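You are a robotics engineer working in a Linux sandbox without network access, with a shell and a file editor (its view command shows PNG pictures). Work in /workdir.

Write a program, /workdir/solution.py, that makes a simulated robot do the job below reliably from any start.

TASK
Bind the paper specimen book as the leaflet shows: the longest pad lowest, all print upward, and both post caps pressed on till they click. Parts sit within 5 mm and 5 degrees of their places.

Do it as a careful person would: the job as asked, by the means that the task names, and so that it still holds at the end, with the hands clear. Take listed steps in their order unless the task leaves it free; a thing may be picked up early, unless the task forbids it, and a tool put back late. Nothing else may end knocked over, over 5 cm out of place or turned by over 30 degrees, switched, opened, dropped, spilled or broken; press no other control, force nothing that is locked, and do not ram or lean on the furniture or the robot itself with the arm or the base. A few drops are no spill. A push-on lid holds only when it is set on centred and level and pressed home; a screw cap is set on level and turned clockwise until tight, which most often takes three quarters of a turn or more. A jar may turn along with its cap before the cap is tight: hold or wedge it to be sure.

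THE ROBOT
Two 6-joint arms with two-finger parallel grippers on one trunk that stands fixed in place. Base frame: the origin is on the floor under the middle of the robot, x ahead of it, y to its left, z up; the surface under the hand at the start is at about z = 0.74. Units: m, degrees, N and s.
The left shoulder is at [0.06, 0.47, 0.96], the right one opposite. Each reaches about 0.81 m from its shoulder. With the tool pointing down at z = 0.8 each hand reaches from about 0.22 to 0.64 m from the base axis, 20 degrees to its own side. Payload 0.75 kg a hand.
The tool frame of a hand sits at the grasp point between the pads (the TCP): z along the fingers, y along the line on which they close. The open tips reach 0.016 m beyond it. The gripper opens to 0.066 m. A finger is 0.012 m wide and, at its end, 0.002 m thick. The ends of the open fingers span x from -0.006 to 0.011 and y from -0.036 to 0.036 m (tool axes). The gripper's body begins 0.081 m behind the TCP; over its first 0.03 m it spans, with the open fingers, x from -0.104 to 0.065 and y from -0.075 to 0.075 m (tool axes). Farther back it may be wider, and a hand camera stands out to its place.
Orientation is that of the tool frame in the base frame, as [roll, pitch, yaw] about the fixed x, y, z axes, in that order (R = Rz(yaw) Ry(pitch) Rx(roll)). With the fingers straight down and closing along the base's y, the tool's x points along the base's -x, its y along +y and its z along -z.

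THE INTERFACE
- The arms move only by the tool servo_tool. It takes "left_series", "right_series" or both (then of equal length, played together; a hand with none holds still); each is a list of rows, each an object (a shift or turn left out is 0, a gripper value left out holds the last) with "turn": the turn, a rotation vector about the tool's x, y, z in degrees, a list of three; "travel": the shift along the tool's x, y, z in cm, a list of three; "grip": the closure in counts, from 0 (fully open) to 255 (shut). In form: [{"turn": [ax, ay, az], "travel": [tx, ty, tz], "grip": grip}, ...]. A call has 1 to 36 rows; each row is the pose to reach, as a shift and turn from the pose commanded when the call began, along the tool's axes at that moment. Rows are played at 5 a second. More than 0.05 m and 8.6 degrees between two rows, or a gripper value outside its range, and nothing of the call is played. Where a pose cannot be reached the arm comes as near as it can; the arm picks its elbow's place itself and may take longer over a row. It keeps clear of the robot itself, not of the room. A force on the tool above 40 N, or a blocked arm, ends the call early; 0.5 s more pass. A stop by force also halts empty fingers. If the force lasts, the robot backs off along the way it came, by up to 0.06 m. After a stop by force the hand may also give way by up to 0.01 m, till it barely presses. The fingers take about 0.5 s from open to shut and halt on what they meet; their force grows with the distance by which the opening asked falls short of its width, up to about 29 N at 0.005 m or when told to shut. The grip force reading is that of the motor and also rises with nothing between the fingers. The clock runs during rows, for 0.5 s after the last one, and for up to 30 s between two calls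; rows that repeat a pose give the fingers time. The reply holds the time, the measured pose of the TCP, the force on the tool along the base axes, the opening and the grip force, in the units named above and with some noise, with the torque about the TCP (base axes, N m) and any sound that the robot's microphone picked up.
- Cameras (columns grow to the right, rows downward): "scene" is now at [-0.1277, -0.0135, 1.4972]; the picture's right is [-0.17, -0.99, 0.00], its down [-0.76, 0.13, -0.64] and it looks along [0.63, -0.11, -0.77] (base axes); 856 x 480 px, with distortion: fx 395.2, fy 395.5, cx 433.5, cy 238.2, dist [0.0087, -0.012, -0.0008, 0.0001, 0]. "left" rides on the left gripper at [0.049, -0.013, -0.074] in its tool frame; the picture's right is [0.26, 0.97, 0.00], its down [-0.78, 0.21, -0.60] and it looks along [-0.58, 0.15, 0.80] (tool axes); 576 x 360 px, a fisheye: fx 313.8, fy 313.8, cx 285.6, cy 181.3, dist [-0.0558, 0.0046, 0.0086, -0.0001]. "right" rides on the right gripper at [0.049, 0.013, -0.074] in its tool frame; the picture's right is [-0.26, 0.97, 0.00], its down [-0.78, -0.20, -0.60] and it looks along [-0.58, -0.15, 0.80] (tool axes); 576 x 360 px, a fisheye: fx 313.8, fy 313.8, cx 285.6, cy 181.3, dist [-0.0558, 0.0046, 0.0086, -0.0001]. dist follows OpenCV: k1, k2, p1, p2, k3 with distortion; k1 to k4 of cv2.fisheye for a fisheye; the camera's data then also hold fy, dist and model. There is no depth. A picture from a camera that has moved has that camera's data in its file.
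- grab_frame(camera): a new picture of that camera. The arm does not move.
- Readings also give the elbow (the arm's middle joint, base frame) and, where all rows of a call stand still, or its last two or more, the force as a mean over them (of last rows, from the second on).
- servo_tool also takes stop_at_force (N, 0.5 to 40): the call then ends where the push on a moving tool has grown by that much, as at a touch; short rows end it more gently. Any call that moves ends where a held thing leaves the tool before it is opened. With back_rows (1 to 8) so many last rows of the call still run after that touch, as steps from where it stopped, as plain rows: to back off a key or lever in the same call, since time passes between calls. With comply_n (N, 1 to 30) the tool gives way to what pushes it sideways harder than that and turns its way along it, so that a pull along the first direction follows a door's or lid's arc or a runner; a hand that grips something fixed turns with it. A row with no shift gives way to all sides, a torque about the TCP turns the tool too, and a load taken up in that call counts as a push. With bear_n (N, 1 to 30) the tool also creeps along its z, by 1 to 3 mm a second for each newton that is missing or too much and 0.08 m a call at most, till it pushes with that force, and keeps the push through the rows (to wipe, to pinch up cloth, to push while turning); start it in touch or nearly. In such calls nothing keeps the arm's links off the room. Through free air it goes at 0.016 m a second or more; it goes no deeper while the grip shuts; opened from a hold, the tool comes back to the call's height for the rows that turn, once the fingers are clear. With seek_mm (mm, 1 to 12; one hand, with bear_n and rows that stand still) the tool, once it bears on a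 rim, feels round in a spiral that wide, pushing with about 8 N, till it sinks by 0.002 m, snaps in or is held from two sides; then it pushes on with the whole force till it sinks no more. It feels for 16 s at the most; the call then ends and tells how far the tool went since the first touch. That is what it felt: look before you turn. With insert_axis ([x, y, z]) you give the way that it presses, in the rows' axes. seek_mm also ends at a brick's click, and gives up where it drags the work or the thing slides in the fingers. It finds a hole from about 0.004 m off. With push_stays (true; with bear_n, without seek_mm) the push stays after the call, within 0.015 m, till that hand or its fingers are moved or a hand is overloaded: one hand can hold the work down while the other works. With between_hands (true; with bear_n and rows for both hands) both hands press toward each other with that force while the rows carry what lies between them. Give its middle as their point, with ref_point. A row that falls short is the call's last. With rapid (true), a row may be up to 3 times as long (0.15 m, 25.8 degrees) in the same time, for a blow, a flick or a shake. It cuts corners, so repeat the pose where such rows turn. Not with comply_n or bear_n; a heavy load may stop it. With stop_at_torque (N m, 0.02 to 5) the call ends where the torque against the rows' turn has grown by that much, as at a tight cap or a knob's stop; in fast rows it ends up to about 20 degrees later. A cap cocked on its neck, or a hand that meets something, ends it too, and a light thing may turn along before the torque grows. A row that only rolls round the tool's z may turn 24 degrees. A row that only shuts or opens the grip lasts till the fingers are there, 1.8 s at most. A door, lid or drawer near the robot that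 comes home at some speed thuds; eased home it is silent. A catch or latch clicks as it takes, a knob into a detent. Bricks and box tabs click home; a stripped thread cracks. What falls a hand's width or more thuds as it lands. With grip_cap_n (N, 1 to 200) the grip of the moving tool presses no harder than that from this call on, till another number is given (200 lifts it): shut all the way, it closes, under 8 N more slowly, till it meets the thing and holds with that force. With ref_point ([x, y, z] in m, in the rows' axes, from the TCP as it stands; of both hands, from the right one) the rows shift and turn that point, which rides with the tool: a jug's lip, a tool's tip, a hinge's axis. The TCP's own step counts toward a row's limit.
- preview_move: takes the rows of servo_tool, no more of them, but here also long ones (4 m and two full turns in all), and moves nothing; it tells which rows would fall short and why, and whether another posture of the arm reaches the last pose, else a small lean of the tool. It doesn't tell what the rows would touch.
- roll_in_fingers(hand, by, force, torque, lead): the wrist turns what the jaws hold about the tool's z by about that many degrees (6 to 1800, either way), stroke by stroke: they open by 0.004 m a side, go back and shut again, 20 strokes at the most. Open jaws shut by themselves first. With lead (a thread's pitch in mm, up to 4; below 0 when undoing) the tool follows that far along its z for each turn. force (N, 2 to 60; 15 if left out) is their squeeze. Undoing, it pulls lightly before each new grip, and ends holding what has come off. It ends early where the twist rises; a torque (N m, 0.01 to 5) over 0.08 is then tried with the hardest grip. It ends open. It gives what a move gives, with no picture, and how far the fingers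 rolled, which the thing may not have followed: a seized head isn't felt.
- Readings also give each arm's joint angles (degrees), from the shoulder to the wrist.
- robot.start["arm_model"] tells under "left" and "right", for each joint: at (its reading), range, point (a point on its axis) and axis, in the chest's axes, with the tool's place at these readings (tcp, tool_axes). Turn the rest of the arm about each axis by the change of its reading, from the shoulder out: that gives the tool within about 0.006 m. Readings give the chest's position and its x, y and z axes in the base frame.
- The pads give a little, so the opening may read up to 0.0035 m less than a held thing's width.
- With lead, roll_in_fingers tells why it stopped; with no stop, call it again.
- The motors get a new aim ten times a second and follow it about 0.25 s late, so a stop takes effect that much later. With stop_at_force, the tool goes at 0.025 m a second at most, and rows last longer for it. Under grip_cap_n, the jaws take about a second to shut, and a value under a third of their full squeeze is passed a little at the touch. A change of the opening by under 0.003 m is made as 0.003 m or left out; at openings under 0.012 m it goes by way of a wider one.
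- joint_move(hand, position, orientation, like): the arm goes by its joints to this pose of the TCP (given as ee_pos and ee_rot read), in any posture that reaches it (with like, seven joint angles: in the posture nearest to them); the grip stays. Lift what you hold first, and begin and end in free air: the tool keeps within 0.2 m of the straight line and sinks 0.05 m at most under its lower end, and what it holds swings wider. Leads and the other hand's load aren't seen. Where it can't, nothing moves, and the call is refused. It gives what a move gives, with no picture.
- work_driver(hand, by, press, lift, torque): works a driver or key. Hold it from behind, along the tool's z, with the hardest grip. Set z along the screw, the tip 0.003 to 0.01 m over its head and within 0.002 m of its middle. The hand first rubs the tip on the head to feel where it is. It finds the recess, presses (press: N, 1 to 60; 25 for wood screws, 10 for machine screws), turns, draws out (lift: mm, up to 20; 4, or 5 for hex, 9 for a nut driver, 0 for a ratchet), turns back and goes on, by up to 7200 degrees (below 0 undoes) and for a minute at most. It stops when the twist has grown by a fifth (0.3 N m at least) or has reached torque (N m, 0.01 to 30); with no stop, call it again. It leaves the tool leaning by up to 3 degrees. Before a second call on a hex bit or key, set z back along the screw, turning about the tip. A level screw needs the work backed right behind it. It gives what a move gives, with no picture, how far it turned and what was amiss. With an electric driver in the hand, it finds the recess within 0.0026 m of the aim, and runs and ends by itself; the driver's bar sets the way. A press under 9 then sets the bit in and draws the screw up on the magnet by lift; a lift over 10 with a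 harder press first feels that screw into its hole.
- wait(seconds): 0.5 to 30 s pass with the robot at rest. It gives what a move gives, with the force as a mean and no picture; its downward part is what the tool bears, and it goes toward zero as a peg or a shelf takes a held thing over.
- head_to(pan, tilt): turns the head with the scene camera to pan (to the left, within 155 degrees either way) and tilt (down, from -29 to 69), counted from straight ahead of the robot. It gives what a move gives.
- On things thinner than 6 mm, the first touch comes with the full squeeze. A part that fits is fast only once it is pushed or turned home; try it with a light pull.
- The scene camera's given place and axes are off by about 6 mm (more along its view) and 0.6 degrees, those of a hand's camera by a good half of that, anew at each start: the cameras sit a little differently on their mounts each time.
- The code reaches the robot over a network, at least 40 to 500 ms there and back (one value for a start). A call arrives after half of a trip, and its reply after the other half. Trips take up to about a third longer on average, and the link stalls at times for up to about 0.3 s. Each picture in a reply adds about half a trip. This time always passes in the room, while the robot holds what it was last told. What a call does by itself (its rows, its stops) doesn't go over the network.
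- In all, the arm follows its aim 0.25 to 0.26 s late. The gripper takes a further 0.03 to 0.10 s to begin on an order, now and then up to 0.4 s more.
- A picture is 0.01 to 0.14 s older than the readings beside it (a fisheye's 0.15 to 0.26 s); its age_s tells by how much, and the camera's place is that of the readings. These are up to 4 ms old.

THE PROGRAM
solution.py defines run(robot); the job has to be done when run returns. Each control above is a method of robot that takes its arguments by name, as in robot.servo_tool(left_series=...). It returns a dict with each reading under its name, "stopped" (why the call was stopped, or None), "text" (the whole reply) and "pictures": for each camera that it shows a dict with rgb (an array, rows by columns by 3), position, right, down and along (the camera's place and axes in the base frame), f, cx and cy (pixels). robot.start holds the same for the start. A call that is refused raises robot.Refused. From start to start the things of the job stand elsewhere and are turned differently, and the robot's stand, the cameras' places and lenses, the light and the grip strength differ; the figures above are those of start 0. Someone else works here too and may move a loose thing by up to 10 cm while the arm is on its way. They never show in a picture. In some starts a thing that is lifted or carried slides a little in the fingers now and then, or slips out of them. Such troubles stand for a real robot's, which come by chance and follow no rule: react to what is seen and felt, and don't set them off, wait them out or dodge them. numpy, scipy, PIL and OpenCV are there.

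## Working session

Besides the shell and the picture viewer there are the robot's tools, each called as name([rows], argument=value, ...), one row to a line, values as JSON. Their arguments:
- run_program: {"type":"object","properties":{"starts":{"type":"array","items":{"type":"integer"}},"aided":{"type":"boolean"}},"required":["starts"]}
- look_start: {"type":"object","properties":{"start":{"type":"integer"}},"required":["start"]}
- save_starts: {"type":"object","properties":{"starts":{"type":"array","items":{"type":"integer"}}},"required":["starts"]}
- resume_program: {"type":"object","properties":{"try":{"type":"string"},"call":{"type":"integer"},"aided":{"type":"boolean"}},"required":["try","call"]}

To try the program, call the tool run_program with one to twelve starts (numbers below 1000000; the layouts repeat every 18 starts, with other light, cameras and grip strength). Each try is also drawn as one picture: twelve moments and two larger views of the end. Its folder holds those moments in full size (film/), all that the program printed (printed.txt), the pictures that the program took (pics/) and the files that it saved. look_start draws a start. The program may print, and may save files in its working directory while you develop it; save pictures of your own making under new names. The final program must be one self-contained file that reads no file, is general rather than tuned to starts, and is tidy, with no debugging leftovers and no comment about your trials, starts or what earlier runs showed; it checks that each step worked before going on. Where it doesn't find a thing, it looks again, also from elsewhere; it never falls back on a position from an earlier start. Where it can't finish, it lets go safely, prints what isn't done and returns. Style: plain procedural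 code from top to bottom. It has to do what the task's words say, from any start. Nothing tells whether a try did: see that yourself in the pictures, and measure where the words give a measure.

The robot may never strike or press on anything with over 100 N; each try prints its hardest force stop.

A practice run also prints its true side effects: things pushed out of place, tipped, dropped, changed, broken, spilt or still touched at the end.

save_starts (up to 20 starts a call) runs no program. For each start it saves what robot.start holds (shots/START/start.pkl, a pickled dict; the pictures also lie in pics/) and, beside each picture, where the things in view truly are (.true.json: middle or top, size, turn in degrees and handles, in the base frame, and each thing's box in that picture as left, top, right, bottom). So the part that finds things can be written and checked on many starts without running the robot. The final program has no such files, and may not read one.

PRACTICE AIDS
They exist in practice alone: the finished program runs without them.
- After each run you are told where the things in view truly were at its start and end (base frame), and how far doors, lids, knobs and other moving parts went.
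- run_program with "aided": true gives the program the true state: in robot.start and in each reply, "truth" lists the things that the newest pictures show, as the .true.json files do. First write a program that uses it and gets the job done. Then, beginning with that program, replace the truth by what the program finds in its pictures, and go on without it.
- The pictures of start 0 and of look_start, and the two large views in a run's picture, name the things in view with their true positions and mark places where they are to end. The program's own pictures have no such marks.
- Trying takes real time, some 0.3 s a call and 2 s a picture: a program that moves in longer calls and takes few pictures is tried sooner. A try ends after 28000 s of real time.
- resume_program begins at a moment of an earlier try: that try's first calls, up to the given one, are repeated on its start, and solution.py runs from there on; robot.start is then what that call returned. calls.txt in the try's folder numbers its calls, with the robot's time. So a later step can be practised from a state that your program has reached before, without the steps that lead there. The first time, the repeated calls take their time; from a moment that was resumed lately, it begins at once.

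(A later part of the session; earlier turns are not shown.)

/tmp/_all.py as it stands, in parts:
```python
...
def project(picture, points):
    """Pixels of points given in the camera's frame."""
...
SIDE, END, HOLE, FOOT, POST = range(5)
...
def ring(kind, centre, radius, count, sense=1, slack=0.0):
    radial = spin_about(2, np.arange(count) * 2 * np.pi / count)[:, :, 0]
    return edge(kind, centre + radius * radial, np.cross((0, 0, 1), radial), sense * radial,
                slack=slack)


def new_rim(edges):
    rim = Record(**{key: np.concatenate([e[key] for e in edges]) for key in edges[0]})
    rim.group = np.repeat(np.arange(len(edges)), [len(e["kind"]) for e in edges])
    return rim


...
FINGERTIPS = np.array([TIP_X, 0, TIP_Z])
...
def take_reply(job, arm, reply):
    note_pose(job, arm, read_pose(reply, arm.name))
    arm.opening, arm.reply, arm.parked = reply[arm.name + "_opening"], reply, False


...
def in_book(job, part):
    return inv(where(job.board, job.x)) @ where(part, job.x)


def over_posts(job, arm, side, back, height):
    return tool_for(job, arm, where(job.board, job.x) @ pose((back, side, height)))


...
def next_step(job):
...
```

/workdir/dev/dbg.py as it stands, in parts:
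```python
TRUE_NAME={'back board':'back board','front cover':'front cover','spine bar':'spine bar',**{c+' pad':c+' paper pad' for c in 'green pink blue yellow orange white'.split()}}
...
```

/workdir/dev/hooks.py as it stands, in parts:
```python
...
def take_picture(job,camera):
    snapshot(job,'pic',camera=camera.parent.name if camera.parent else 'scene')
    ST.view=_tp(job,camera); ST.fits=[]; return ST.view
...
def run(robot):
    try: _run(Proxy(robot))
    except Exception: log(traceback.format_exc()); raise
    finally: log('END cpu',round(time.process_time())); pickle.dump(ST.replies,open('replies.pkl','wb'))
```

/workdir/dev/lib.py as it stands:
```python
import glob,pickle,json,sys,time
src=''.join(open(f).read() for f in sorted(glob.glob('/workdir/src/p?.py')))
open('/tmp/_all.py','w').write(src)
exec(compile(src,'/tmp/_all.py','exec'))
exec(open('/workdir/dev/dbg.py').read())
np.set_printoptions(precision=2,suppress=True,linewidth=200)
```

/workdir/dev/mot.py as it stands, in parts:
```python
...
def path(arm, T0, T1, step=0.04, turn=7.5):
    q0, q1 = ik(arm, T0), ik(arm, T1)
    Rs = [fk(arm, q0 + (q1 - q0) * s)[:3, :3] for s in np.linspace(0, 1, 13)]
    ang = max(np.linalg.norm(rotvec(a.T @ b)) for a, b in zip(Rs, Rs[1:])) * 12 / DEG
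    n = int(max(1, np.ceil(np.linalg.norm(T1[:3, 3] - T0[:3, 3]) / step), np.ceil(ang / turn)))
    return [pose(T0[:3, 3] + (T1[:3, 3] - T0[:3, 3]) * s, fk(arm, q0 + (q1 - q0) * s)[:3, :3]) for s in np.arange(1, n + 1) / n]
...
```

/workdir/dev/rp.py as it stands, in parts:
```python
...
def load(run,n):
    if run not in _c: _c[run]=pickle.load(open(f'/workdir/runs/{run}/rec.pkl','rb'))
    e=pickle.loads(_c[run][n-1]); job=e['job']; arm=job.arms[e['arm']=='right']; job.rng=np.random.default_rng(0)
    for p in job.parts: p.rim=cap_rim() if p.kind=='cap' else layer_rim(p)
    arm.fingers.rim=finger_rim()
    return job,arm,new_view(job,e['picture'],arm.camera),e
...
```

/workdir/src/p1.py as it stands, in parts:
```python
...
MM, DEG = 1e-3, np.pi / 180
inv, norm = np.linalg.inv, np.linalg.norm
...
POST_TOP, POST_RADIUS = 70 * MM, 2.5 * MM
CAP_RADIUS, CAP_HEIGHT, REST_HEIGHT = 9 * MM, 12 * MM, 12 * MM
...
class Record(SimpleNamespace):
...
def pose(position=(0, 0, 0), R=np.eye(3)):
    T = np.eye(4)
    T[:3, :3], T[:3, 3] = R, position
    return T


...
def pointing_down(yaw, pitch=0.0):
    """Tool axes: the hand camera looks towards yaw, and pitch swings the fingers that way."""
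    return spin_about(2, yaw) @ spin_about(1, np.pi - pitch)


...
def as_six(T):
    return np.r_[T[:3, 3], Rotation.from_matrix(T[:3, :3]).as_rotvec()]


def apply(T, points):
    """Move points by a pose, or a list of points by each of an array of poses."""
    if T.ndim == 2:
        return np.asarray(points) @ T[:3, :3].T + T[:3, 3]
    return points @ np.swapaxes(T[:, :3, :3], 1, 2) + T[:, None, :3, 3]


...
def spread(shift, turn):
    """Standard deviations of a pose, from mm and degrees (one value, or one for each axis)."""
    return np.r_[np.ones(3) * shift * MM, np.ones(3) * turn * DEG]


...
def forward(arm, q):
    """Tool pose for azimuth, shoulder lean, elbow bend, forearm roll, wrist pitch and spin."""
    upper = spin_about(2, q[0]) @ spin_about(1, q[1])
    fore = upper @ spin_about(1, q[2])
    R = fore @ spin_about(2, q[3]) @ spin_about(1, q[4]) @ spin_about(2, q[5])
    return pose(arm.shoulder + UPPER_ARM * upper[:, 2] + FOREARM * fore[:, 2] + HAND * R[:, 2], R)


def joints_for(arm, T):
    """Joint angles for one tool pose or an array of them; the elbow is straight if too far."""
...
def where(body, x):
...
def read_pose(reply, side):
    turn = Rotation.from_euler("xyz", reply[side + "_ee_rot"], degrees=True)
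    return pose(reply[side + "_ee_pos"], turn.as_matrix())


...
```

View /workdir/v.png

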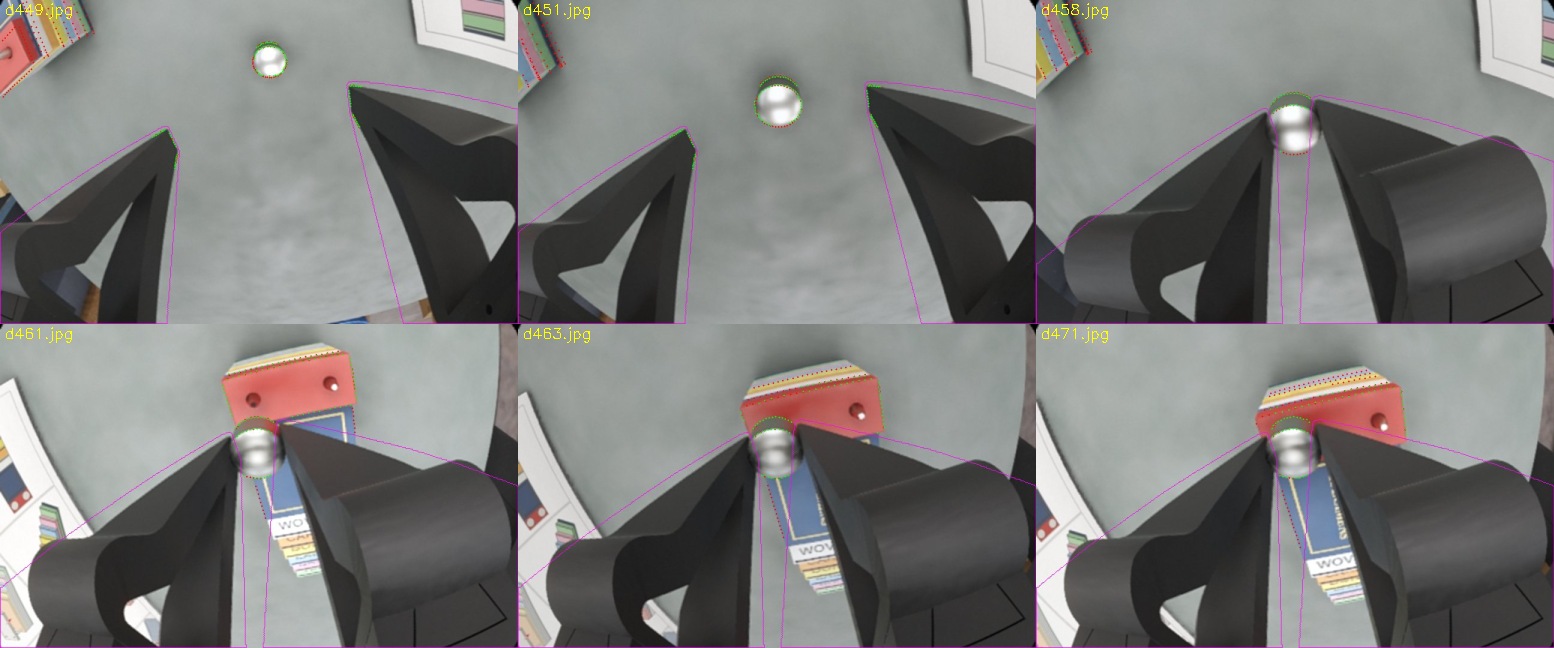

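```bash
cd /workdir && python - <<'EOF'
import pickle
R=pickle.load(open('runs/014_start0/replies.pkl','rb'))
for n,name,k,r in R:
    if n in (474,638,639,640,641,642): print(n,name,{a:b for a,b in k.items() if 'series' not in a},r['stopped'],'\n   ',r['text'].replace('\n',' | ')[:520])
    if name=='grab_frame' and n>=455:
        print(n,k['camera'],[(t['name'][:5],t['centre'],t['tilt'],t['foot_top_z']) for t in r['truth'] if t['name'] in('post cap','spine bar')])
EOF
sed -n '/\[63[0-9]/,/\[65[0-9]/p' runs/014_start0/log.txt | cut -c1-180 | head -40
```

```text
458 right [('spine', [0.441, -0.269, 0.799], 0, [0.795, 0.803]), ('post ', [0.423, -0.446, 0.746], 0, [0.74, 0.752]), ('post ', [0.567, -0.332, 0.776], 0, [0.77, 0.782])]
461 right [('spine', [0.441, -0.269, 0.799], 0, [0.795, 0.803]), ('post ', [0.423, -0.446, 0.746], 0, [0.74, 0.752]), ('post ', [0.457, -0.26, 0.836], 3, [0.83, 0.843])]
463 right [('spine', [0.441, -0.269, 0.799], 0, [0.795, 0.803]), ('post ', [0.423, -0.446, 0.746], 0, [0.74, 0.752]), ('post ', [0.457, -0.268, 0.825], 4, [0.818, 0.831])]
471 right [('spine', [0.441, -0.269, 0.799], 0, [0.795, 0.803]), ('post ', [0.423, -0.446, 0.746], 0, [0.74, 0.752]), ('post ', [0.457, -0.27, 0.817], 5, [0.81, 0.823])]
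474 servo_tool {'bear_n': 24} None 
    clock: 875.1 | left_ee_pos: [0.2781, 0.548, 1.0495] | left_ee_rot: [-178.2, -0.2, -178.1] | left_contact_force: [-5.5, -2.8, -5.8] | left_mean force: [-6.36, -3.56, -5.71] | left_wrist_torque: [0.03, -0.3, 0.02] | left_opening: 0.066 | left_finger_force: 0.1 | left_joint angles: [-21.1, -23.6, 0.0, 115.4, 1.6, 89.1, -19.2] | left_elbow: [-0.0009, 0.4459, 1.2589] | right_ee_pos: [0.4689, -0.2594, 0.818] | right_ee_rot: [-177.1, -5.6, -80.3] | right_contact_force: [1.1, 3.6, 28.2] | right_mean force: [0.58, 2.74, 24.
479 right [('spine', [0.448, -0.268, 0.799], 0, [0.795, 0.803]), ('post ', [0.423, -0.446, 0.746], 0, [0.74, 0.752]), ('post ', [0.565, -0.332, 0.781], 3, [0.775, 0.788])]
490 scene [('spine', [0.448, -0.268, 0.799], 0, [0.795, 0.803]), ('post ', [0.423, -0.446, 0.746], 0, [0.74, 0.752]), ('post ', [0.561, -0.332, 0.746], 0, [0.74, 0.752])]
492 right [('spine', [0.448, -0.268, 0.799], 0, [0.795, 0.803]), ('post ', [0.423, -0.446, 0.746], 0, [0.74, 0.752]), ('post ', [0.561, -0.332, 0.746], 0, [0.74, 0.752])]
494 right [('spine', [0.448, -0.268, 0.799], 0, [0.795, 0.803]), ('post ', [0.423, -0.446, 0.746], 0, [0.74, 0.752]), ('post ', [0.561, -0.332, 0.746], 0, [0.74, 0.752])]
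501 right [('spine', [0.448, -0.268, 0.799], 0, [0.795, 0.803]), ('post ', [0.423, -0.446, 0.746], 0, [0.74, 0.752]), ('post ', [0.561, -0.331, 0.777], 0, [0.771, 0.783])]
504 right [('spine', [0.448, -0.268, 0.799], 0, [0.795, 0.803]), ('post ', [0.423, -0.446, 0.746], 0, [0.74, 0.752]), ('post ', [0.46, -0.259, 0.838], 3, [0.832, 0.845])]
506 right [('spine', [0.448, -0.268, 0.799], 0, [0.795, 0.803]), ('post ', [0.423, -0.446, 0.746], 0, [0.74, 0.752]), ('post ', [0.466, -0.269, 0.825], 3, [0.818, 0.831])]
516 right [('spine', [0.448, -0.268, 0.799], 0, [0.795, 0.803]), ('post ', [0.423, -0.446, 0.746], 0, [0.74, 0.752]), ('post ', [0.463, -0.269, 0.816], 4, [0.809, 0.823])]
524 right [('spine', [0.457, -0.267, 0.799], 0, [0.795, 0.803]), ('post ', [0.423, -0.446, 0.746], 0, [0.74, 0.752]), ('post ', [0.559, -0.333, 0.78], 3, [0.773, 0.786])]
534 scene [('spine', [0.457, -0.267, 0.799], 0, [0.795, 0.803]), ('post ', [0.423, -0.446, 0.746], 0, [0.74, 0.752]), ('post ', [0.554, -0.329, 0.746], 0, [0.74, 0.752])]
536 right [('spine', [0.457, -0.267, 0.799], 0, [0.795, 0.803]), ('post ', [0.423, -0.446, 0.746], 0, [0.74, 0.752]), ('post ', [0.554, -0.329, 0.746], 0, [0.74, 0.752])]
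538 right [('spine', [0.457, -0.267, 0.799], 0, [0.795, 0.803]), ('post ', [0.423, -0.446, 0.746], 0, [0.74, 0.752]), ('post ', [0.554, -0.329, 0.746], 0, [0.74, 0.752])]
545 right [('spine', [0.457, -0.267, 0.799], 0, [0.795, 0.803]), ('post ', [0.424, -0.446, 0.777], 0, [0.771, 0.783]), ('post ', [0.554, -0.329, 0.746], 0, [0.74, 0.752])]
547 right [('spine', [0.457, -0.267, 0.799], 0, [0.795, 0.803]), ('post ', [0.465, -0.256, 0.837], 2, [0.83, 0.843]), ('post ', [0.554, -0.329, 0.746], 0, [0.74, 0.752])]
549 right [('spine', [0.457, -0.267, 0.799], 0, [0.795, 0.803]), ('post ', [0.474, -0.265, 0.824], 3, [0.817, 0.831]), ('post ', [0.554, -0.329, 0.746], 0, [0.74, 0.752])]
557 right [('spine', [0.456, -0.267, 0.799], 0, [0.795, 0.803]), ('post ', [0.472, -0.266, 0.816], 4, [0.809, 0.823]), ('post ', [0.554, -0.329, 0.746], 0, [0.74, 0.752])]
565 right [('spine', [0.466, -0.266, 0.799], 0, [0.795, 0.803]), ('post ', [0.421, -0.447, 0.781], 4, [0.775, 0.788]), ('post ', [0.554, -0.329, 0.746], 0, [0.74, 0.752])]
575 scene [('spine', [0.466, -0.266, 0.799], 0, [0.795, 0.803]), ('post ', [0.415, -0.442, 0.746], 0, [0.74, 0.752]), ('post ', [0.554, -0.329, 0.746], 0, [0.74, 0.752])]
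577 right [('spine', [0.466, -0.266, 0.799], 0, [0.795, 0.803]), ('post ', [0.415, -0.442, 0.746], 0, [0.74, 0.752]), ('post ', [0.554, -0.329, 0.746], 0, [0.74, 0.752])]
579 right [('spine', [0.466, -0.266, 0.799], 0, [0.795, 0.803]), ('post ', [0.415, -0.442, 0.746], 0, [0.74, 0.752]), ('post ', [0.554, -0.329, 0.746], 0, [0.74, 0.752])]
587 right [('spine', [0.466, -0.266, 0.799], 0, [0.795, 0.803]), ('post ', [0.415, -0.442, 0.746], 0, [0.74, 0.752]), ('post ', [0.555, -0.329, 0.778], 0, [0.772, 0.784])]
589 right [('spine', [0.466, -0.266, 0.799], 0, [0.795, 0.803]), ('post ', [0.415, -0.442, 0.746], 0, [0.74, 0.752]), ('post ', [0.472, -0.258, 0.838], 3, [0.831, 0.845])]
591 right [('spine', [0.466, -0.266, 0.799], 0, [0.795, 0.803]), ('post ', [0.415, -0.442, 0.746], 0, [0.74, 0.752]), ('post ', [0.483, -0.265, 0.824], 4, [0.818, 0.831])]
594 right [('spine', [0.466, -0.266, 0.799], 0, [0.795, 0.803]), ('post ', [0.415, -0.442, 0.746], 0, [0.74, 0.752]), ('post ', [0.482, -0.266, 0.816], 4, [0.809, 0.823])]
602 right [('spine', [0.474, -0.265, 0.799], 0, [0.795, 0.803]), ('post ', [0.415, -0.442, 0.746], 0, [0.74, 0.752]), ('post ', [0.553, -0.33, 0.781], 19, [0.771, 0.791])]
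612 scene [('spine', [0.474, -0.265, 0.799], 0, [0.795, 0.803]), ('post ', [0.415, -0.442, 0.746], 0, [0.74, 0.752]), ('post ', [0.552, -0.33, 0.746], 0, [0.74, 0.752])]
614 right [('spine', [0.474, -0.265, 0.799], 0, [0.795, 0.803]), ('post ', [0.415, -0.442, 0.746], 0, [0.74, 0.752]), ('post ', [0.552, -0.33, 0.746], 0, [0.74, 0.752])]
616 right [('spine', [0.474, -0.265, 0.799], 0, [0.795, 0.803]), ('post ', [0.415, -0.442, 0.746], 0, [0.74, 0.752]), ('post ', [0.552, -0.33, 0.746], 0, [0.74, 0.752])]
624 right [('spine', [0.474, -0.265, 0.799], 0, [0.795, 0.803]), ('post ', [0.416, -0.441, 0.776], 0, [0.77, 0.782]), ('post ', [0.552, -0.33, 0.746], 0, [0.74, 0.752])]
626 right [('spine', [0.474, -0.265, 0.799], 0, [0.795, 0.803]), ('post ', [0.48, -0.257, 0.837], 2, [0.831, 0.844]), ('post ', [0.552, -0.33, 0.746], 0, [0.74, 0.752])]
628 right [('spine', [0.474, -0.265, 0.799], 0, [0.795, 0.803]), ('post ', [0.49, -0.262, 0.824], 3, [0.817, 0.831]), ('post ', [0.552, -0.33, 0.746], 0, [0.74, 0.752])]
636 right [('spine', [0.474, -0.265, 0.799], 0, [0.795, 0.803]), ('post ', [0.49, -0.262, 0.816], 4, [0.809, 0.822]), ('post ', [0.552, -0.33, 0.746], 0, [0.74, 0.752])]
638 servo_tool {'bear_n': 16} None 
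    clock: 1195.9 | left_ee_pos: [0.2783, 0.5482, 1.0502] | left_ee_rot: [-178.3, -0.2, -178.1] | left_contact_force: [-5.2, -2.9, -4.0] | left_mean force: [-4.98, -2.85, -4.18] | left_wrist_torque: [0.04, -0.24, 0.02] | left_opening: 0.066 | left_finger_force: 0.1 | left_joint angles: [-21.1, -23.5, 0.0, 115.3, 1.6, 89.1, -19.2] | left_elbow: [-0.0013, 0.4471, 1.2589] | right_ee_pos: [0.4967, -0.2525, 0.8193] | right_ee_rot: [-178.5, -7.0, -71.9] | right_contact_force: [-1.8, 1.2, 19.2] | right_mean force: [-0.07, 1.9
639 servo_tool {'bear_n': 24} None 
    clock: 1198.9 | left_ee_pos: [0.2783, 0.5482, 1.0502] | left_ee_rot: [-178.3, -0.2, -178.1] | left_contact_force: [-4.6, -2.2, -3.7] | left_mean force: [-4.92, -2.88, -4.11] | left_wrist_torque: [0.04, -0.23, 0.0] | left_opening: 0.066 | left_finger_force: 0.2 | left_joint angles: [-21.1, -23.5, 0.0, 115.3, 1.6, 89.1, -19.2] | left_elbow: [-0.0013, 0.4471, 1.2589] | right_ee_pos: [0.4994, -0.2523, 0.8182] | right_ee_rot: [-177.7, -6.9, -71.9] | right_contact_force: [0.2, 3.4, 26.8] | right_mean force: [-1.28, 2.28,
640 servo_tool {'bear_n': 30} None 
    clock: 1201.9 | left_ee_pos: [0.2783, 0.5482, 1.0502] | left_ee_rot: [-178.3, -0.2, -178.1] | left_contact_force: [-4.4, -3.5, -3.9] | left_mean force: [-5.08, -2.72, -4.14] | left_wrist_torque: [0.03, -0.23, 0.04] | left_opening: 0.066 | left_finger_force: 0.1 | left_joint angles: [-21.1, -23.5, 0.0, 115.3, 1.6, 89.1, -19.2] | left_elbow: [-0.0013, 0.4471, 1.2589] | right_ee_pos: [0.5022, -0.2514, 0.8181] | right_ee_rot: [-176.9, -6.8, -71.8] | right_contact_force: [-3.1, 2.0, 34.5] | right_mean force: [-3.38, 1.2
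641 servo_tool {} None 
    clock: 1203.7 | left_ee_pos: [0.2783, 0.5482, 1.0502] | left_ee_rot: [-178.3, -0.2, -178.1] | left_contact_force: [-4.6, -2.9, -4.7] | left_mean force: [-5.09, -2.91, -3.64] | left_wrist_torque: [0.04, -0.22, 0.06] | left_opening: 0.066 | left_finger_force: 0.1 | left_joint angles: [-21.1, -23.5, 0.0, 115.3, 1.6, 89.1, -19.2] | left_elbow: [-0.0013, 0.4471, 1.2589] | right_ee_pos: [0.4962, -0.2575, 0.821] | right_ee_rot: [-179.5, -6.9, -72.2] | right_contact_force: [-3.4, -0.9, -10.5] | right_mean force: [-2.51, -0
642 joint_move {'hand': 'right', 'position': [0.5093860563556958, -0.247829502769998, 0.8754036902013176], 'orientation': [-173.74721977655548, -6.276169458714438, -72.41483979579345]} None 
    clock: 1204.5 | left_ee_pos: [0.2783, 0.5482, 1.0502] | left_ee_rot: [-178.3, -0.2, -178.1] | left_contact_force: [-4.1, -3.4, -4.1] | left_wrist_torque: [0.02, -0.25, 0.05] | left_opening: 0.066 | left_finger_force: 0.0 | left_joint angles: [-21.1, -23.5, 0.0, 115.3, 1.6, 89.1, -19.2] | left_elbow: [-0.0013, 0.4471, 1.2589] | right_ee_pos: [0.5009, -0.2531, 0.8437] | right_ee_rot: [-177.7, -6.7, -72.1] | right_contact_force: [0.4, -0.4, -12.2] | right_wrist_torque: [0.15, -0.25, -0.03] | right_opening: 0.0167 | ri
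650 scene [('spine', [0.41, -0.407, 0.799], 0, [0.795, 0.803]), ('post ', [0.412, -0.424, 0.81], 0, [0.804, 0.816]), ('post ', [0.572, -0.433, 0.746], 0, [0.74, 0.752])]
652 right [('spine', [0.41, -0.407, 0.799], 0, [0.795, 0.803]), ('post ', [0.412, -0.424, 0.81], 0, [0.804, 0.816]), ('post ', [0.572, -0.433, 0.746], 0, [0.74, 0.752])]
658 scene [('spine', [0.41, -0.407, 0.799], 0, [0.795, 0.803]), ('post ', [0.412, -0.424, 0.81], 0, [0.804, 0.816]), ('post ', [0.572, -0.433, 0.746], 0, [0.74, 0.752])]
659 scene [('spine', [0.41, -0.407, 0.799], 0, [0.795, 0.803]), ('post ', [0.412, -0.424, 0.81], 0, [0.804, 0.816]), ('post ', [0.572, -0.433, 0.746], 0, [0.74, 0.752])]
660 scene [('spine', [0.41, -0.407, 0.799], 0, [0.795, 0.803]), ('post ', [0.412, -0.424, 0.81], 0, [0.804, 0.816]), ('post ', [0.572, -0.433, 0.746], 0, [0.74, 0.752])]
661 scene [('spine', [0.41, -0.407, 0.799], 0, [0.795, 0.803]), ('post ', [0.412, -0.424, 0.81], 0, [0.804, 0.816]), ('post ', [0.572, -0.433, 0.746], 0, [0.74, 0.752])]
662 scene [('spine', [0.41, -0.407, 0.799], 0, [0.795, 0.803]), ('post ', [0.412, -0.424, 0.81], 0, [0.804, 0.816]), ('post ', [0.572, -0.433, 0.746], 0, [0.74, 0.752])]
664 right [('spine', [0.41, -0.407, 0.799], 0, [0.795, 0.803]), ('post ', [0.412, -0.424, 0.81], 0, [0.804, 0.816]), ('post ', [0.572, -0.433, 0.746], 0, [0.74, 0.752])]
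[635 1189.8]      landed [-0.7  0.1 -3.3] rot [-1.2  0.3 -0.2] F [3.9, 2.7, -0.5]
[636 1189.8]    look *first:9/././. *spine:9/8/./.  err[-1.1 -1.3 -3.8] yaw68 ttilt4  err[-1.  -3.8 -0.2] yaw179 ttilt0
[636 1189.8]         held [ 1.1 -0.4 -4.  -0.4 -4.2 -0. ] in book [  2.2 -16.6  66.    1.1   0.6   0.7]
[637 1192.9]      . 12 (0.493,-0.262,0.8058,-78) F [-2.6, 0.3, 11.2] op 0.0167 {'bear_n': 8}
[638 1195.9]      . 12 (0.496,-0.262,0.8044,-78) F [-1.8, 1.2, 19.2] op 0.0167 {'bear_n': 16}
[639 1198.9]      . 12 (0.499,-0.261,0.8033,-78) F [0.2, 3.4, 26.8] op 0.0167 {'bear_n': 24}
[640 1201.9]      . 12 (0.502,-0.261,0.8032,-78) F [-3.1, 2.0, 34.5] op 0.0167 {'bear_n': 30}
[640 1201.9]    SETBACK the first cap does not click
[640 1201.9]  recover left
[640 1201.9]  recover right
[642 1204.5]    put_down right (0.411,-0.442,0.7400,3)
[643 1210.9]      TEXT right joints allow a turn about the tool's z of: [170.0, -170.0] | stops so far: 1, the hardest at 64 N | stopped in row 29 (right hand): the force on the to
[643 1210.9]      SETBACK the right arm was stopped: stopped in row 29 (right hand): the force on the tool passed its limit at 64 N (the readings are from after the stop); the comm
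[643 1210.9]    set_opening right 0.066
[644 1212.9]      opening 0.066 0.0
[644 1212.9]    set_opening right 0.066
[645 1214.5]      opening 0.066 0.1
[649 1221.5]  survey
[650 1221.5]    found back[-44.4 217.6   0.1] yaw95 first[144.2  87.1   0. ] yaw41 secon[ 48.9 -46.4 -64. ] yaw78
```

```bash
cd /workdir && python - <<'EOF'
import pickle,re,collections
R=pickle.load(open('runs/014_start0/replies.pkl','rb'))
c=collections.Counter()
for n,name,k,r in R:
    ex=[l for l in r['text'].split('\n') if not l.startswith(('left_','right_','clock','chest','head pan'))]
    for l in ex: c[re.sub(r'[-\d.]+','#',l)[:140]]+=1
    if n in (474,637,638,639,640): print(n,ex,[a for a in r if not a.startswith(('left_','right_'))])
for l,v in c.items(): print(v,l)
EOF
python - <<'EOF'
import cv2,numpy as np
ims=[]
for n,(x,y) in ((449,(299,68)),(451,(289,118)),(458,(288,140)),(461,(287,140)),(494,(289,118)),(652,(288,180))):
    im=cv2.imread(f'/workdir/runs/014_start0/pics/{n:03d}_right.png'); c=im[max(0,y-45):y+45,x-45:x+45] if n!=652 else im
    ims.append(cv2.resize(c,(450,450),interpolation=cv2.INTER_CUBIC))
cv2.imwrite('/workdir/v.png',np.vstack([np.hstack(ims[:3]),np.hstack(ims[3:])]))
EOF
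```

```text
474 ["right joints allow a turn about the tool's z of: [240.0, -110.0]"] ['stopped', 'text', 'clock', "right joints allow a turn about the tool's z of", 'chest position', 'chest axes', 'head pan, tilt', 'truth']
637 ["right joints allow a turn about the tool's z of: [250.0, -100.0]"] ['stopped', 'text', 'clock', "right joints allow a turn about the tool's z of", 'chest position', 'chest axes', 'head pan, tilt', 'truth']
638 ["right joints allow a turn about the tool's z of: [250.0, -100.0]", 'heard: snap'] ['stopped', 'text', 'clock', "right joints allow a turn about the tool's z of", 'chest position', 'chest axes', 'head pan, tilt', 'heard', 'truth']
639 ["right joints allow a turn about the tool's z of: [250.0, -100.0]"] ['stopped', 'text', 'clock', "right joints allow a turn about the tool's z of", 'chest position', 'chest axes', 'head pan, tilt', 'truth']
640 ["right joints allow a turn about the tool's z of: [250.0, -100.0]"] ['stopped', 'text', 'clock', "right joints allow a turn about the tool's z of", 'chest position', 'chest axes', 'head pan, tilt', 'truth']
69 left joints allow a turn about the tool's z of: [#, #]
389 right joints allow a turn about the tool's z of: [#, #]
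169 taken
1 heard: snap
19 stops so far: #, the hardest at # N
1 stopped in row # (right hand): the force on the tool passed its limit at # N (the readings are from after the stop); the commanded pose is n[ WARN:0@0.007] global loadsave.cpp:275 findDecoder imread_('/workdir/runs/014_start0/pics/449_right.png'): can't open/read file: check file path/integrity
Traceback (most recent call last):
  File "<stdin>", line 4, in <module>
TypeError: 'NoneType' object is not subscriptable
```

View /workdir/v.png

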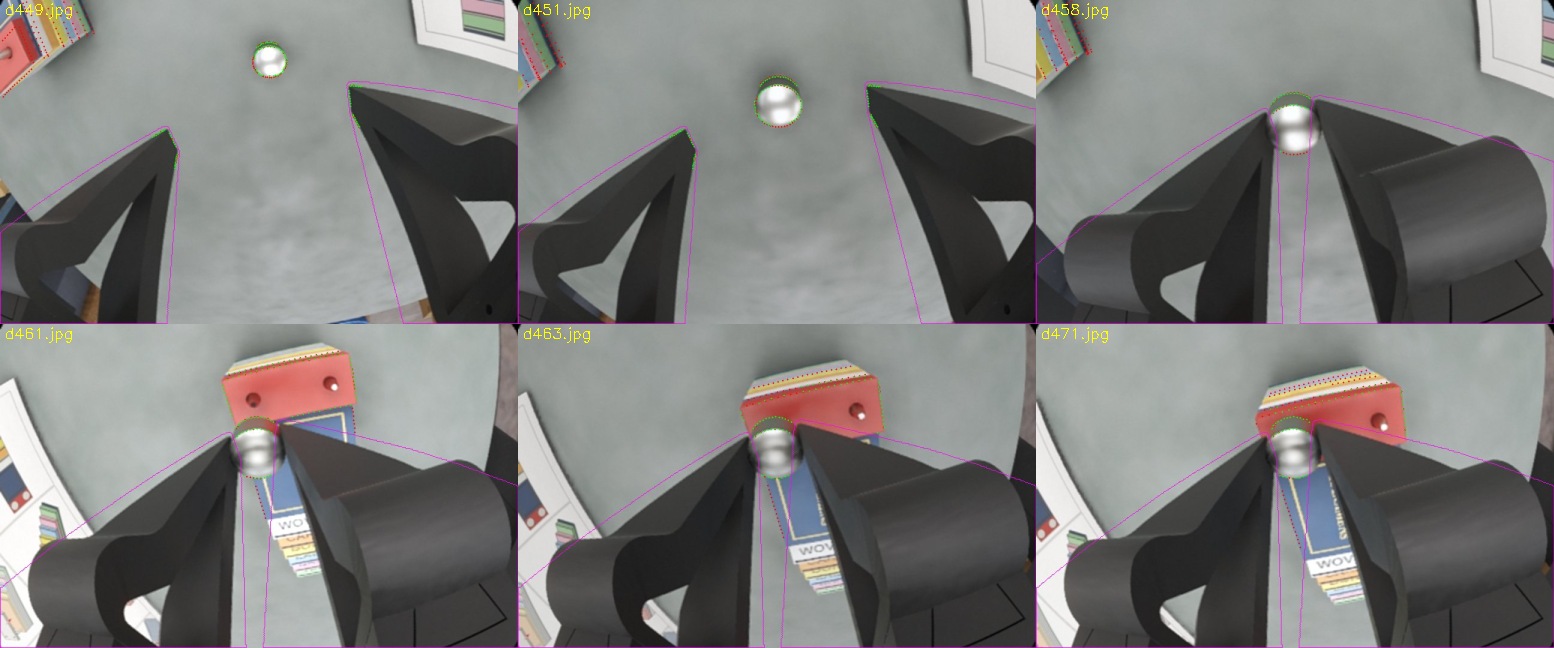

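```bash
cd /workdir && ls runs/014_start0/pics | grep png | wc -l;  ls runs/014_start0/pics | grep png | tr '\n' ' ' | cut -c1-1500; ls runs/014_start0 | wc -l; du -sh runs/014_start0; ls -la runs/014_start0/*.pkl
```

```text
172
000_left.png 000_right.png 000_scene.png 007_scene.png 010_left.png 012_left.png 015_left.png 019_scene.png 022_right.png 024_right.png 028_scene.png 031_right.png 033_right.png 043_right.png 047_right.png 050_right.png 053_right.png 056_right.png 059_right.png 063_scene.png 066_left.png 068_left.png 076_left.png 080_left.png 086_left.png 098_scene.png 101_left.png 103_left.png 111_left.png 115_left.png 123_scene.png 125_right.png 127_right.png 135_right.png 138_right.png 140_right.png 150_right.png 152_right.png 156_right.png 159_scene.png 161_right.png 163_right.png 171_right.png 173_right.png 181_scene.png 183_right.png 185_right.png 193_right.png 196_right.png 198_right.png 208_right.png 210_right.png 214_right.png 217_scene.png 219_left.png 221_left.png 229_left.png 231_left.png 239_scene.png 241_right.png 243_right.png 250_right.png 253_right.png 255_right.png 259_right.png 262_right.png 264_right.png 270_right.png 273_right.png 275_right.png 284_right.png 287_right.png 290_right.png 299_right.png 301_right.png 304_right.png 308_scene.png 310_left.png 312_left.png 319_left.png 321_left.png 329_scene.png 331_right.png 333_right.png 340_right.png 342_right.png 345_right.png 349_right.png 351_right.png 354_right.png 357_scene.png 359_right.png 361_right.png 368_right.png 371_right.png 374_right.png 384_right.png 386_right.png 389_right.png 392_scene.png 394_right.png 396_right.png 403_right.png 406_right.png 408_right.png 412_right.png 417_right.png 427_scene.png 429_right
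178
80M	runs/014_start0
-rw-r--r-- 1 agent agent  2822336 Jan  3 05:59 runs/014_start0/replies.pkl
-rw-r--r-- 1 agent agent 19702149 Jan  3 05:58 runs/014_start0/snap.pkl
```

```bash
cd /workdir && cat > dev/rp.py <<'EOF'
exec(open('/workdir/dev/lib.py').read())
import zlib,io,os
class Up(pickle.Unpickler):
    def find_class(s,m,n): return Record if n=='SimpleNamespace' else super().find_class(m,n)
class Run:
    def __init__(s,k):
        s.dir=glob.glob(f'/workdir/runs/{int(k):03d}_*')[0]; s.snap={}; f=open(s.dir+'/snap.pkl','rb')
        files=[p for p in sorted(glob.glob(s.dir+'/pics/*.png'),key=lambda p:int(os.path.basename(p).split('_')[0])) if not os.path.basename(p).startswith('000_')]
        try: s.replies={n:(name,k,r) for n,name,k,r in pickle.load(open(s.dir+'/replies.pkl','rb'))}
        except Exception: s.replies={}
        for p in files:
            try: n,tag,more,z=pickle.load(f)
            except EOFError: break
            assert more['camera'] in p,(p,more); s.snap[n+1]=(more['camera'],z,p)
    def picture(s,n):
        p=s.snap[n][2]; d=json.load(open(p[:-3]+'json')); d['rgb']=cv2.imread(p)[...,::-1].copy(); return d
    def truth(s,n): return s.replies[n][2].get('truth')
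    def job(s,n):
        """job just before picture n; its robot returns that picture"""
        job=Record(**Up(io.BytesIO(zlib.decompress(s.snap[n][1]))).load()); pic=s.picture(n); cam=s.snap[n][0]
        job.robot=Record(grab_frame=lambda camera:{'pictures':{cam:pic}})
        return job,(job.head if cam=='scene' else [a for a in job.arms if a.name==cam][0].camera)
def six(T): return np.round(as_six(T)/spread(1,1),1)
EOF
cat > dev/c1.py <<'EOF'
exec(open('/workdir/dev/rp.py').read())
r=Run(14); ims=[]
for n in (449,451,458,461,494,652):
    job,cam=r.job(n); v=take_picture(job,cam); cap=job.parts[9]
    if n==652:
        c=v.picture['rgb'][130:330,100:300]
    else:
        x,y=project(v.picture,apply(inv(where(cam,job.x))@where(cap,job.x),(0,0,.006))).astype(int); c=v.picture['rgb'][max(0,y-45):y+45,x-45:x+45]
    ims.append(cv2.resize(c[...,::-1],(450,450),interpolation=cv2.INTER_CUBIC))
cv2.imwrite('/workdir/v.png',np.vstack([np.hstack(ims[:3]),np.hstack(ims[3:])]))
EOF
python dev/c1.py; sed -n 445,452p runs/014_start0/calls.txt
```

```text
445 819.3 s servo_tool
446 820.1 s joint_move
447 820.2 s grab_frame
448 825.9 s servo_tool
449 825.9 s grab_frame
450 827.8 s servo_tool
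451 827.9 s grab_frame
452 829.2 s servo_tool
```

View /workdir/v.png

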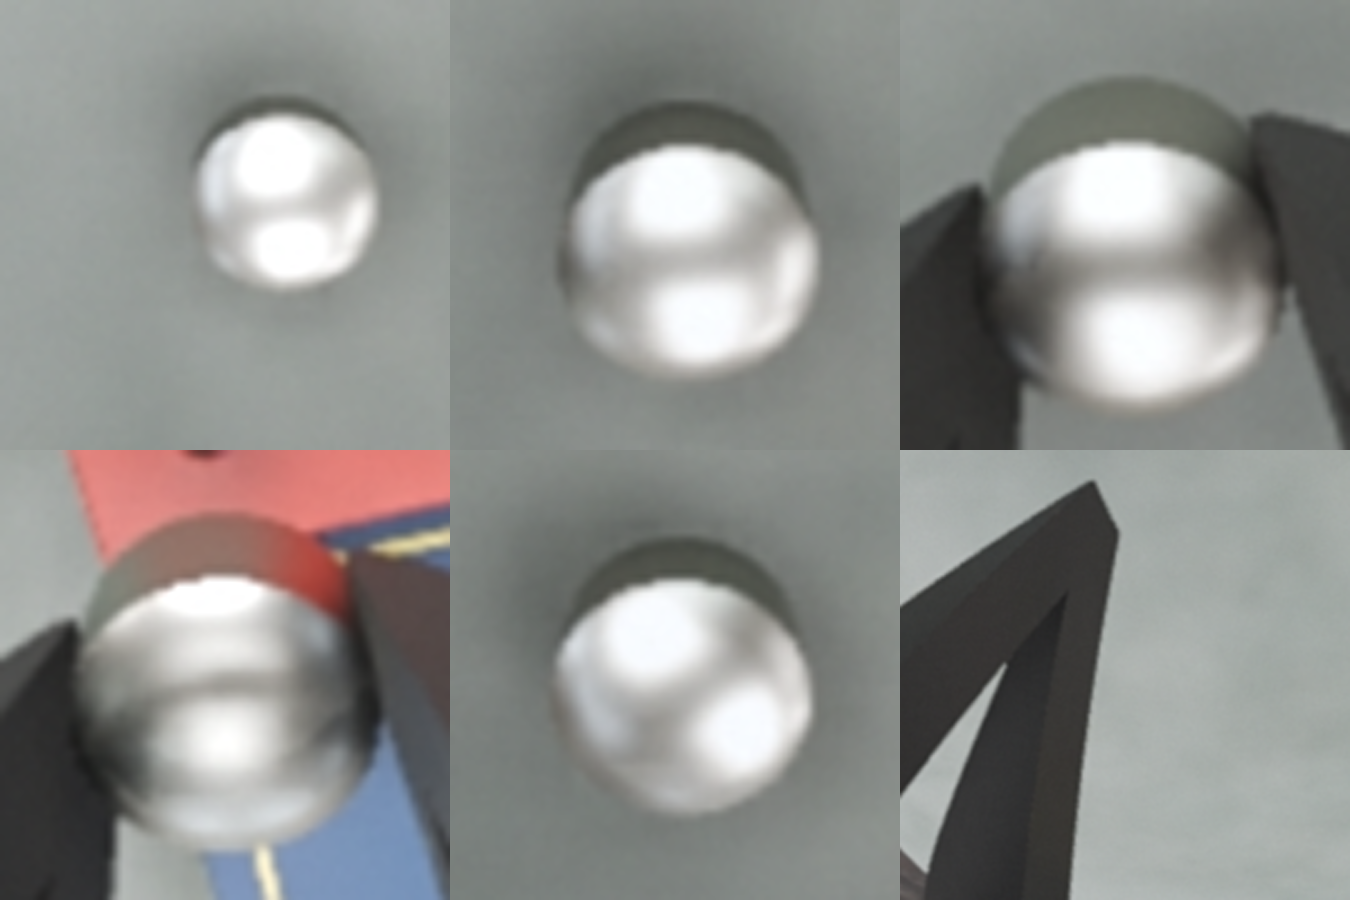

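```bash
cd /workdir && cat >> dev/rp.py <<'EOF'
class Fake:
    """replays the recorded replies, loosely following the order of calls"""
    class Refused(Exception): pass
    def __init__(s,run,n): s.run=run; s.n=n-1; s.last=None
    def grab_frame(s,camera):
        s.n=min(k for k in s.run.snap if k>s.n); assert s.run.snap[s.n][0]==camera,(s.n,camera)
        s.last=s.run.replies[s.n][2]; return {**s.last,'pictures':{camera:s.run.picture(s.n)}}
    def servo_tool(s,**k):
        shut=[v for a,v in k.items() if 'series' in a][0][0]['grip']
        grip=lambda n:[v for a,v in s.run.replies[n][1].items() if 'series' in a][0][0]['grip']
        n=s.n+1
        while n in s.run.replies and s.run.replies[n][0]!='grab_frame':
            if s.run.replies[n][0]=='servo_tool' and grip(n)==shut: 
                if s.run.replies[s.n][0]=='servo_tool' and grip(s.n)==shut and n>s.n+1: break
                s.n=n; break
            if s.run.replies[n][0]=='servo_tool' and s.run.replies[s.n][0]=='servo_tool' and grip(s.n)==shut: break
            n+=1
        return s.run.replies[s.n][2]
    def joint_move(s,**k):
        if s.run.replies[s.n+1][0]=='joint_move': s.n+=1
        return s.run.replies[s.n][2]
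def err_of(job,part,truth):
    ts=[t for t in truth or [] if t['name']==TRUE_NAME.get(part.name,'post cap')]
    if not ts: return None
    T=where(part,job.x); c=apply(T,(part.low+part.high)/2); t=min(ts,key=lambda t:norm(np.array(t['centre'])[:2]-c[:2]))
    return (c-t['centre'])/MM
EOF
cat > dev/c2.py <<'EOF'
exec(open('/workdir/dev/rp.py').read())
r=Run(14)
_look=look
def look(job,arm,*w):
    x,P=job.x.copy(),job.P.copy(); f=_look(job,arm,*w); t=r.truth(job.robot.n); cap=[p for p in w if p.kind=='cap'][0]
    g=inv(where(arm,job.x)@pose(FINGERTIPS,pointing_down(0)))@where(cap,job.x)
    e=err_of(job,cap,t); k=f[cap]
    if arm.held and len(w)>1: print('   ',job.robot.n,'held',six(g),'rel err',e-err_of(job,job.top,t),'rms',np.sqrt((k.stray[k.good]**2).mean()).round(2),'good',k.good.sum(),k.asked.sum())
    return f
for H in (12,10,9,8):
  def cap_rim(): return new_rim([ring(SIDE, np.array([0, 0, H*MM]), CAP_RADIUS, 48, slack=0.2 * MM), ring(FOOT, np.zeros(3), CAP_RADIUS, 48, slack=0.3 * MM)])
  print(H)
  for n in (447,490,534):
    job,cam=r.job(n); job.robot=Fake(r,n)
    for p in job.parts[9:]: p.rim=cap_rim()
    def land(job,arm,*a): 
        R=job.robot
        while R.run.replies[R.n+1][0]=='servo_tool' and R.run.replies[R.n+1][1][arm.name+'_series'][0]['grip']==arm.grip: R.n+=1
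        take_reply(job,arm,R.run.replies[R.n][2])
        if arm.held: raise KeyError
    try: next_step(job)
    except KeyError: pass
    except Exception as e: print('exc',repr(e))
EOF
python dev/c2.py
```

```text
12
    461 held [ 1.7 -0.4 -4.9  0.  -3.7 -0. ] rel err [ 0.57  0.88 -2.87] rms 0.27 good 32 34
    463 held [ 1.8 -0.4 -5.  -0.  -3.6 -0. ] rel err [ 0.32  0.63 -3.98] rms 0.31 good 34 34
    504 held [ 2.2 -0.4 -4.3 -0.  -3.4 -0. ] rel err [ 0.06  0.69 -3.18] rms 0.43 good 34 34
    506 held [ 2.3 -0.4 -4.3 -0.1 -3.6 -0. ] rel err [-0.12  1.38 -3.67] rms 0.43 good 33 34
    547 held [ 0.9 -0.2 -5.   0.1 -3.9 -0. ] rel err [ 0.31  0.57 -3.16] rms 0.45 good 33 34
    549 held [ 1.  -0.3 -5.3  0.  -4.1 -0. ] rel err [ 0.92  0.29 -2.9 ] rms 0.39 good 33 34
10
    461 held [ 1.4 -0.4 -4.9  0.2  0.9 -0. ] rel err [ 0.57  1.08 -2.95] rms 0.36 good 35 35
    463 held [ 1.6 -0.5 -5.2  0.3  0.7 -0. ] rel err [ 0.39  0.85 -4.22] rms 0.28 good 35 35
    504 held [ 1.  -0.2 -1.2  0.1 -0.7 -0. ] rel err [-0.07 -0.13 -0.07] rms 0.4 good 34 34
    506 held [ 0.9 -0.2 -1.1  0.2 -0.7 -0. ] rel err [-0.3   0.52 -0.37] rms 0.25 good 33 34
    547 held [-0.2 -0.1 -2.2  0.1 -1.2  0. ] rel err [ 0.27 -0.14 -0.21] rms 0.41 good 32 33
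    549 held [-0.2 -0.1 -2.1  0.2 -1.4  0. ] rel err [ 0.75 -0.48  0.38] rms 0.3 good 31 33
9
    461 held [ 0.8 -0.3 -3.1  0.3  2.5 -0. ] rel err [ 0.48  0.65 -1.17] rms 0.24 good 35 35
    463 held [ 0.8 -0.3 -3.2  0.4  2.4 -0. ] rel err [ 0.21  0.39 -2.15] rms 0.23 good 35 35
    504 held [ 1.1 -0.3 -2.2  0.2  2.8 -0. ] rel err [ 0.    0.3  -1.06] rms 0.44 good 34 35
    506 held [ 1.2 -0.3 -2.4  0.3  2.6 -0. ] rel err [-0.17  1.03 -1.66] rms 0.24 good 34 35
    547 held [-0.1 -0.2 -3.4  0.2  2.1 -0. ] rel err [ 0.27  0.33 -1.55] rms 0.33 good 34 34
    549 held [ 0.1 -0.2 -3.7  0.4  1.9 -0. ] rel err [ 0.8   0.16 -1.38] rms 0.26 good 34 34
8
    461 held [ 0.1 -0.1 -1.2  0.3  3.9 -0. ] rel err [0.38 0.2  0.79] rms 0.34 good 35 35
    463 held [-0.  -0.1 -1.1  0.4  4.1 -0. ] rel err [ 0.08 -0.15  0.  ] rms 0.35 good 35 35
    504 held [ 0.5 -0.2 -0.5  0.2  4.  -0. ] rel err [-0.06 -0.06  0.65] rms 0.52 good 34 34
    506 held [ 0.4 -0.1 -0.2  0.4  4.3 -0. ] rel err [-0.33  0.53  0.44] rms 0.3 good 33 34
    547 held [-0.7 -0.1 -1.7  0.3  3.8 -0. ] rel err [ 0.23 -0.01  0.22] rms 0.41 good 35 35
    549 held [-0.6 -0.  -1.7  0.4  3.6 -0. ] rel err [ 0.73 -0.32  0.71] rms 0.31 good 35 35
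```

```bash
cd /workdir && cat > dev/c3.py <<'EOF'
exec(open('/workdir/dev/rp.py').read())
r=Run(int(sys.argv[1]))
for n0 in map(int,sys.argv[2:]):
    n1=min(k for k in r.snap if k>n0); job,cam=r.job(n1); arm=cam.parent; part=arm.held
    side=job.open_posts[0] if part.kind=='cap' else 0
    print('--',n0,part.name)
    q0=None
    for n in range(n0,n1+1):
        rep=r.replies[n][2]; arm.q=joints_for(arm,read_pose(rep,arm.name))
        T=over_posts(job,arm,side,0,POST_TOP); holes=(inv(where(arm,job.x))@where(part,job.x))[:3,3]
        q=arm.q; now=apply(where(arm,job.x),holes)
        J=np.array([apply(forward(arm,q+1e-6*a)-forward(arm,q),holes)/1e-6 for a in np.eye(6)[:3]]).T
        turn=np.linalg.solve(J,apply(T,holes)-now); sw=turn*norm(J-np.outer(J[:,1],J[2]/J[2,1]),axis=0)
        print(n,'book',six(in_book(job,part)),'need',turn/DEG,'side',sw[[0,2]]/MM,'drop %.1f'%(-turn[1]*J[2,1]/MM),'dq',(q-q0)/DEG if q0 is not None else ''); q0=q
EOF
python dev/c3.py 14 115 168 221 230 240 334
```

```text
-- 115 pink padTraceback (most recent call last):
  File "/workdir/dev/c3.py", line 9, in <module>
    rep=r.replies[n][2]; arm.q=joints_for(arm,read_pose(rep,arm.name))
                                              ~~~~~~~~~^^^^^^^^^^^^^^
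  File "/tmp/_all.py", line 217, in read_pose
    turn = Rotation.from_euler("xyz", reply[side + "_ee_rot"], degrees=True)
                                      ~~~~~^^^^^^^^^^^^^^^^^^
KeyError: 'right_ee_rot'
```

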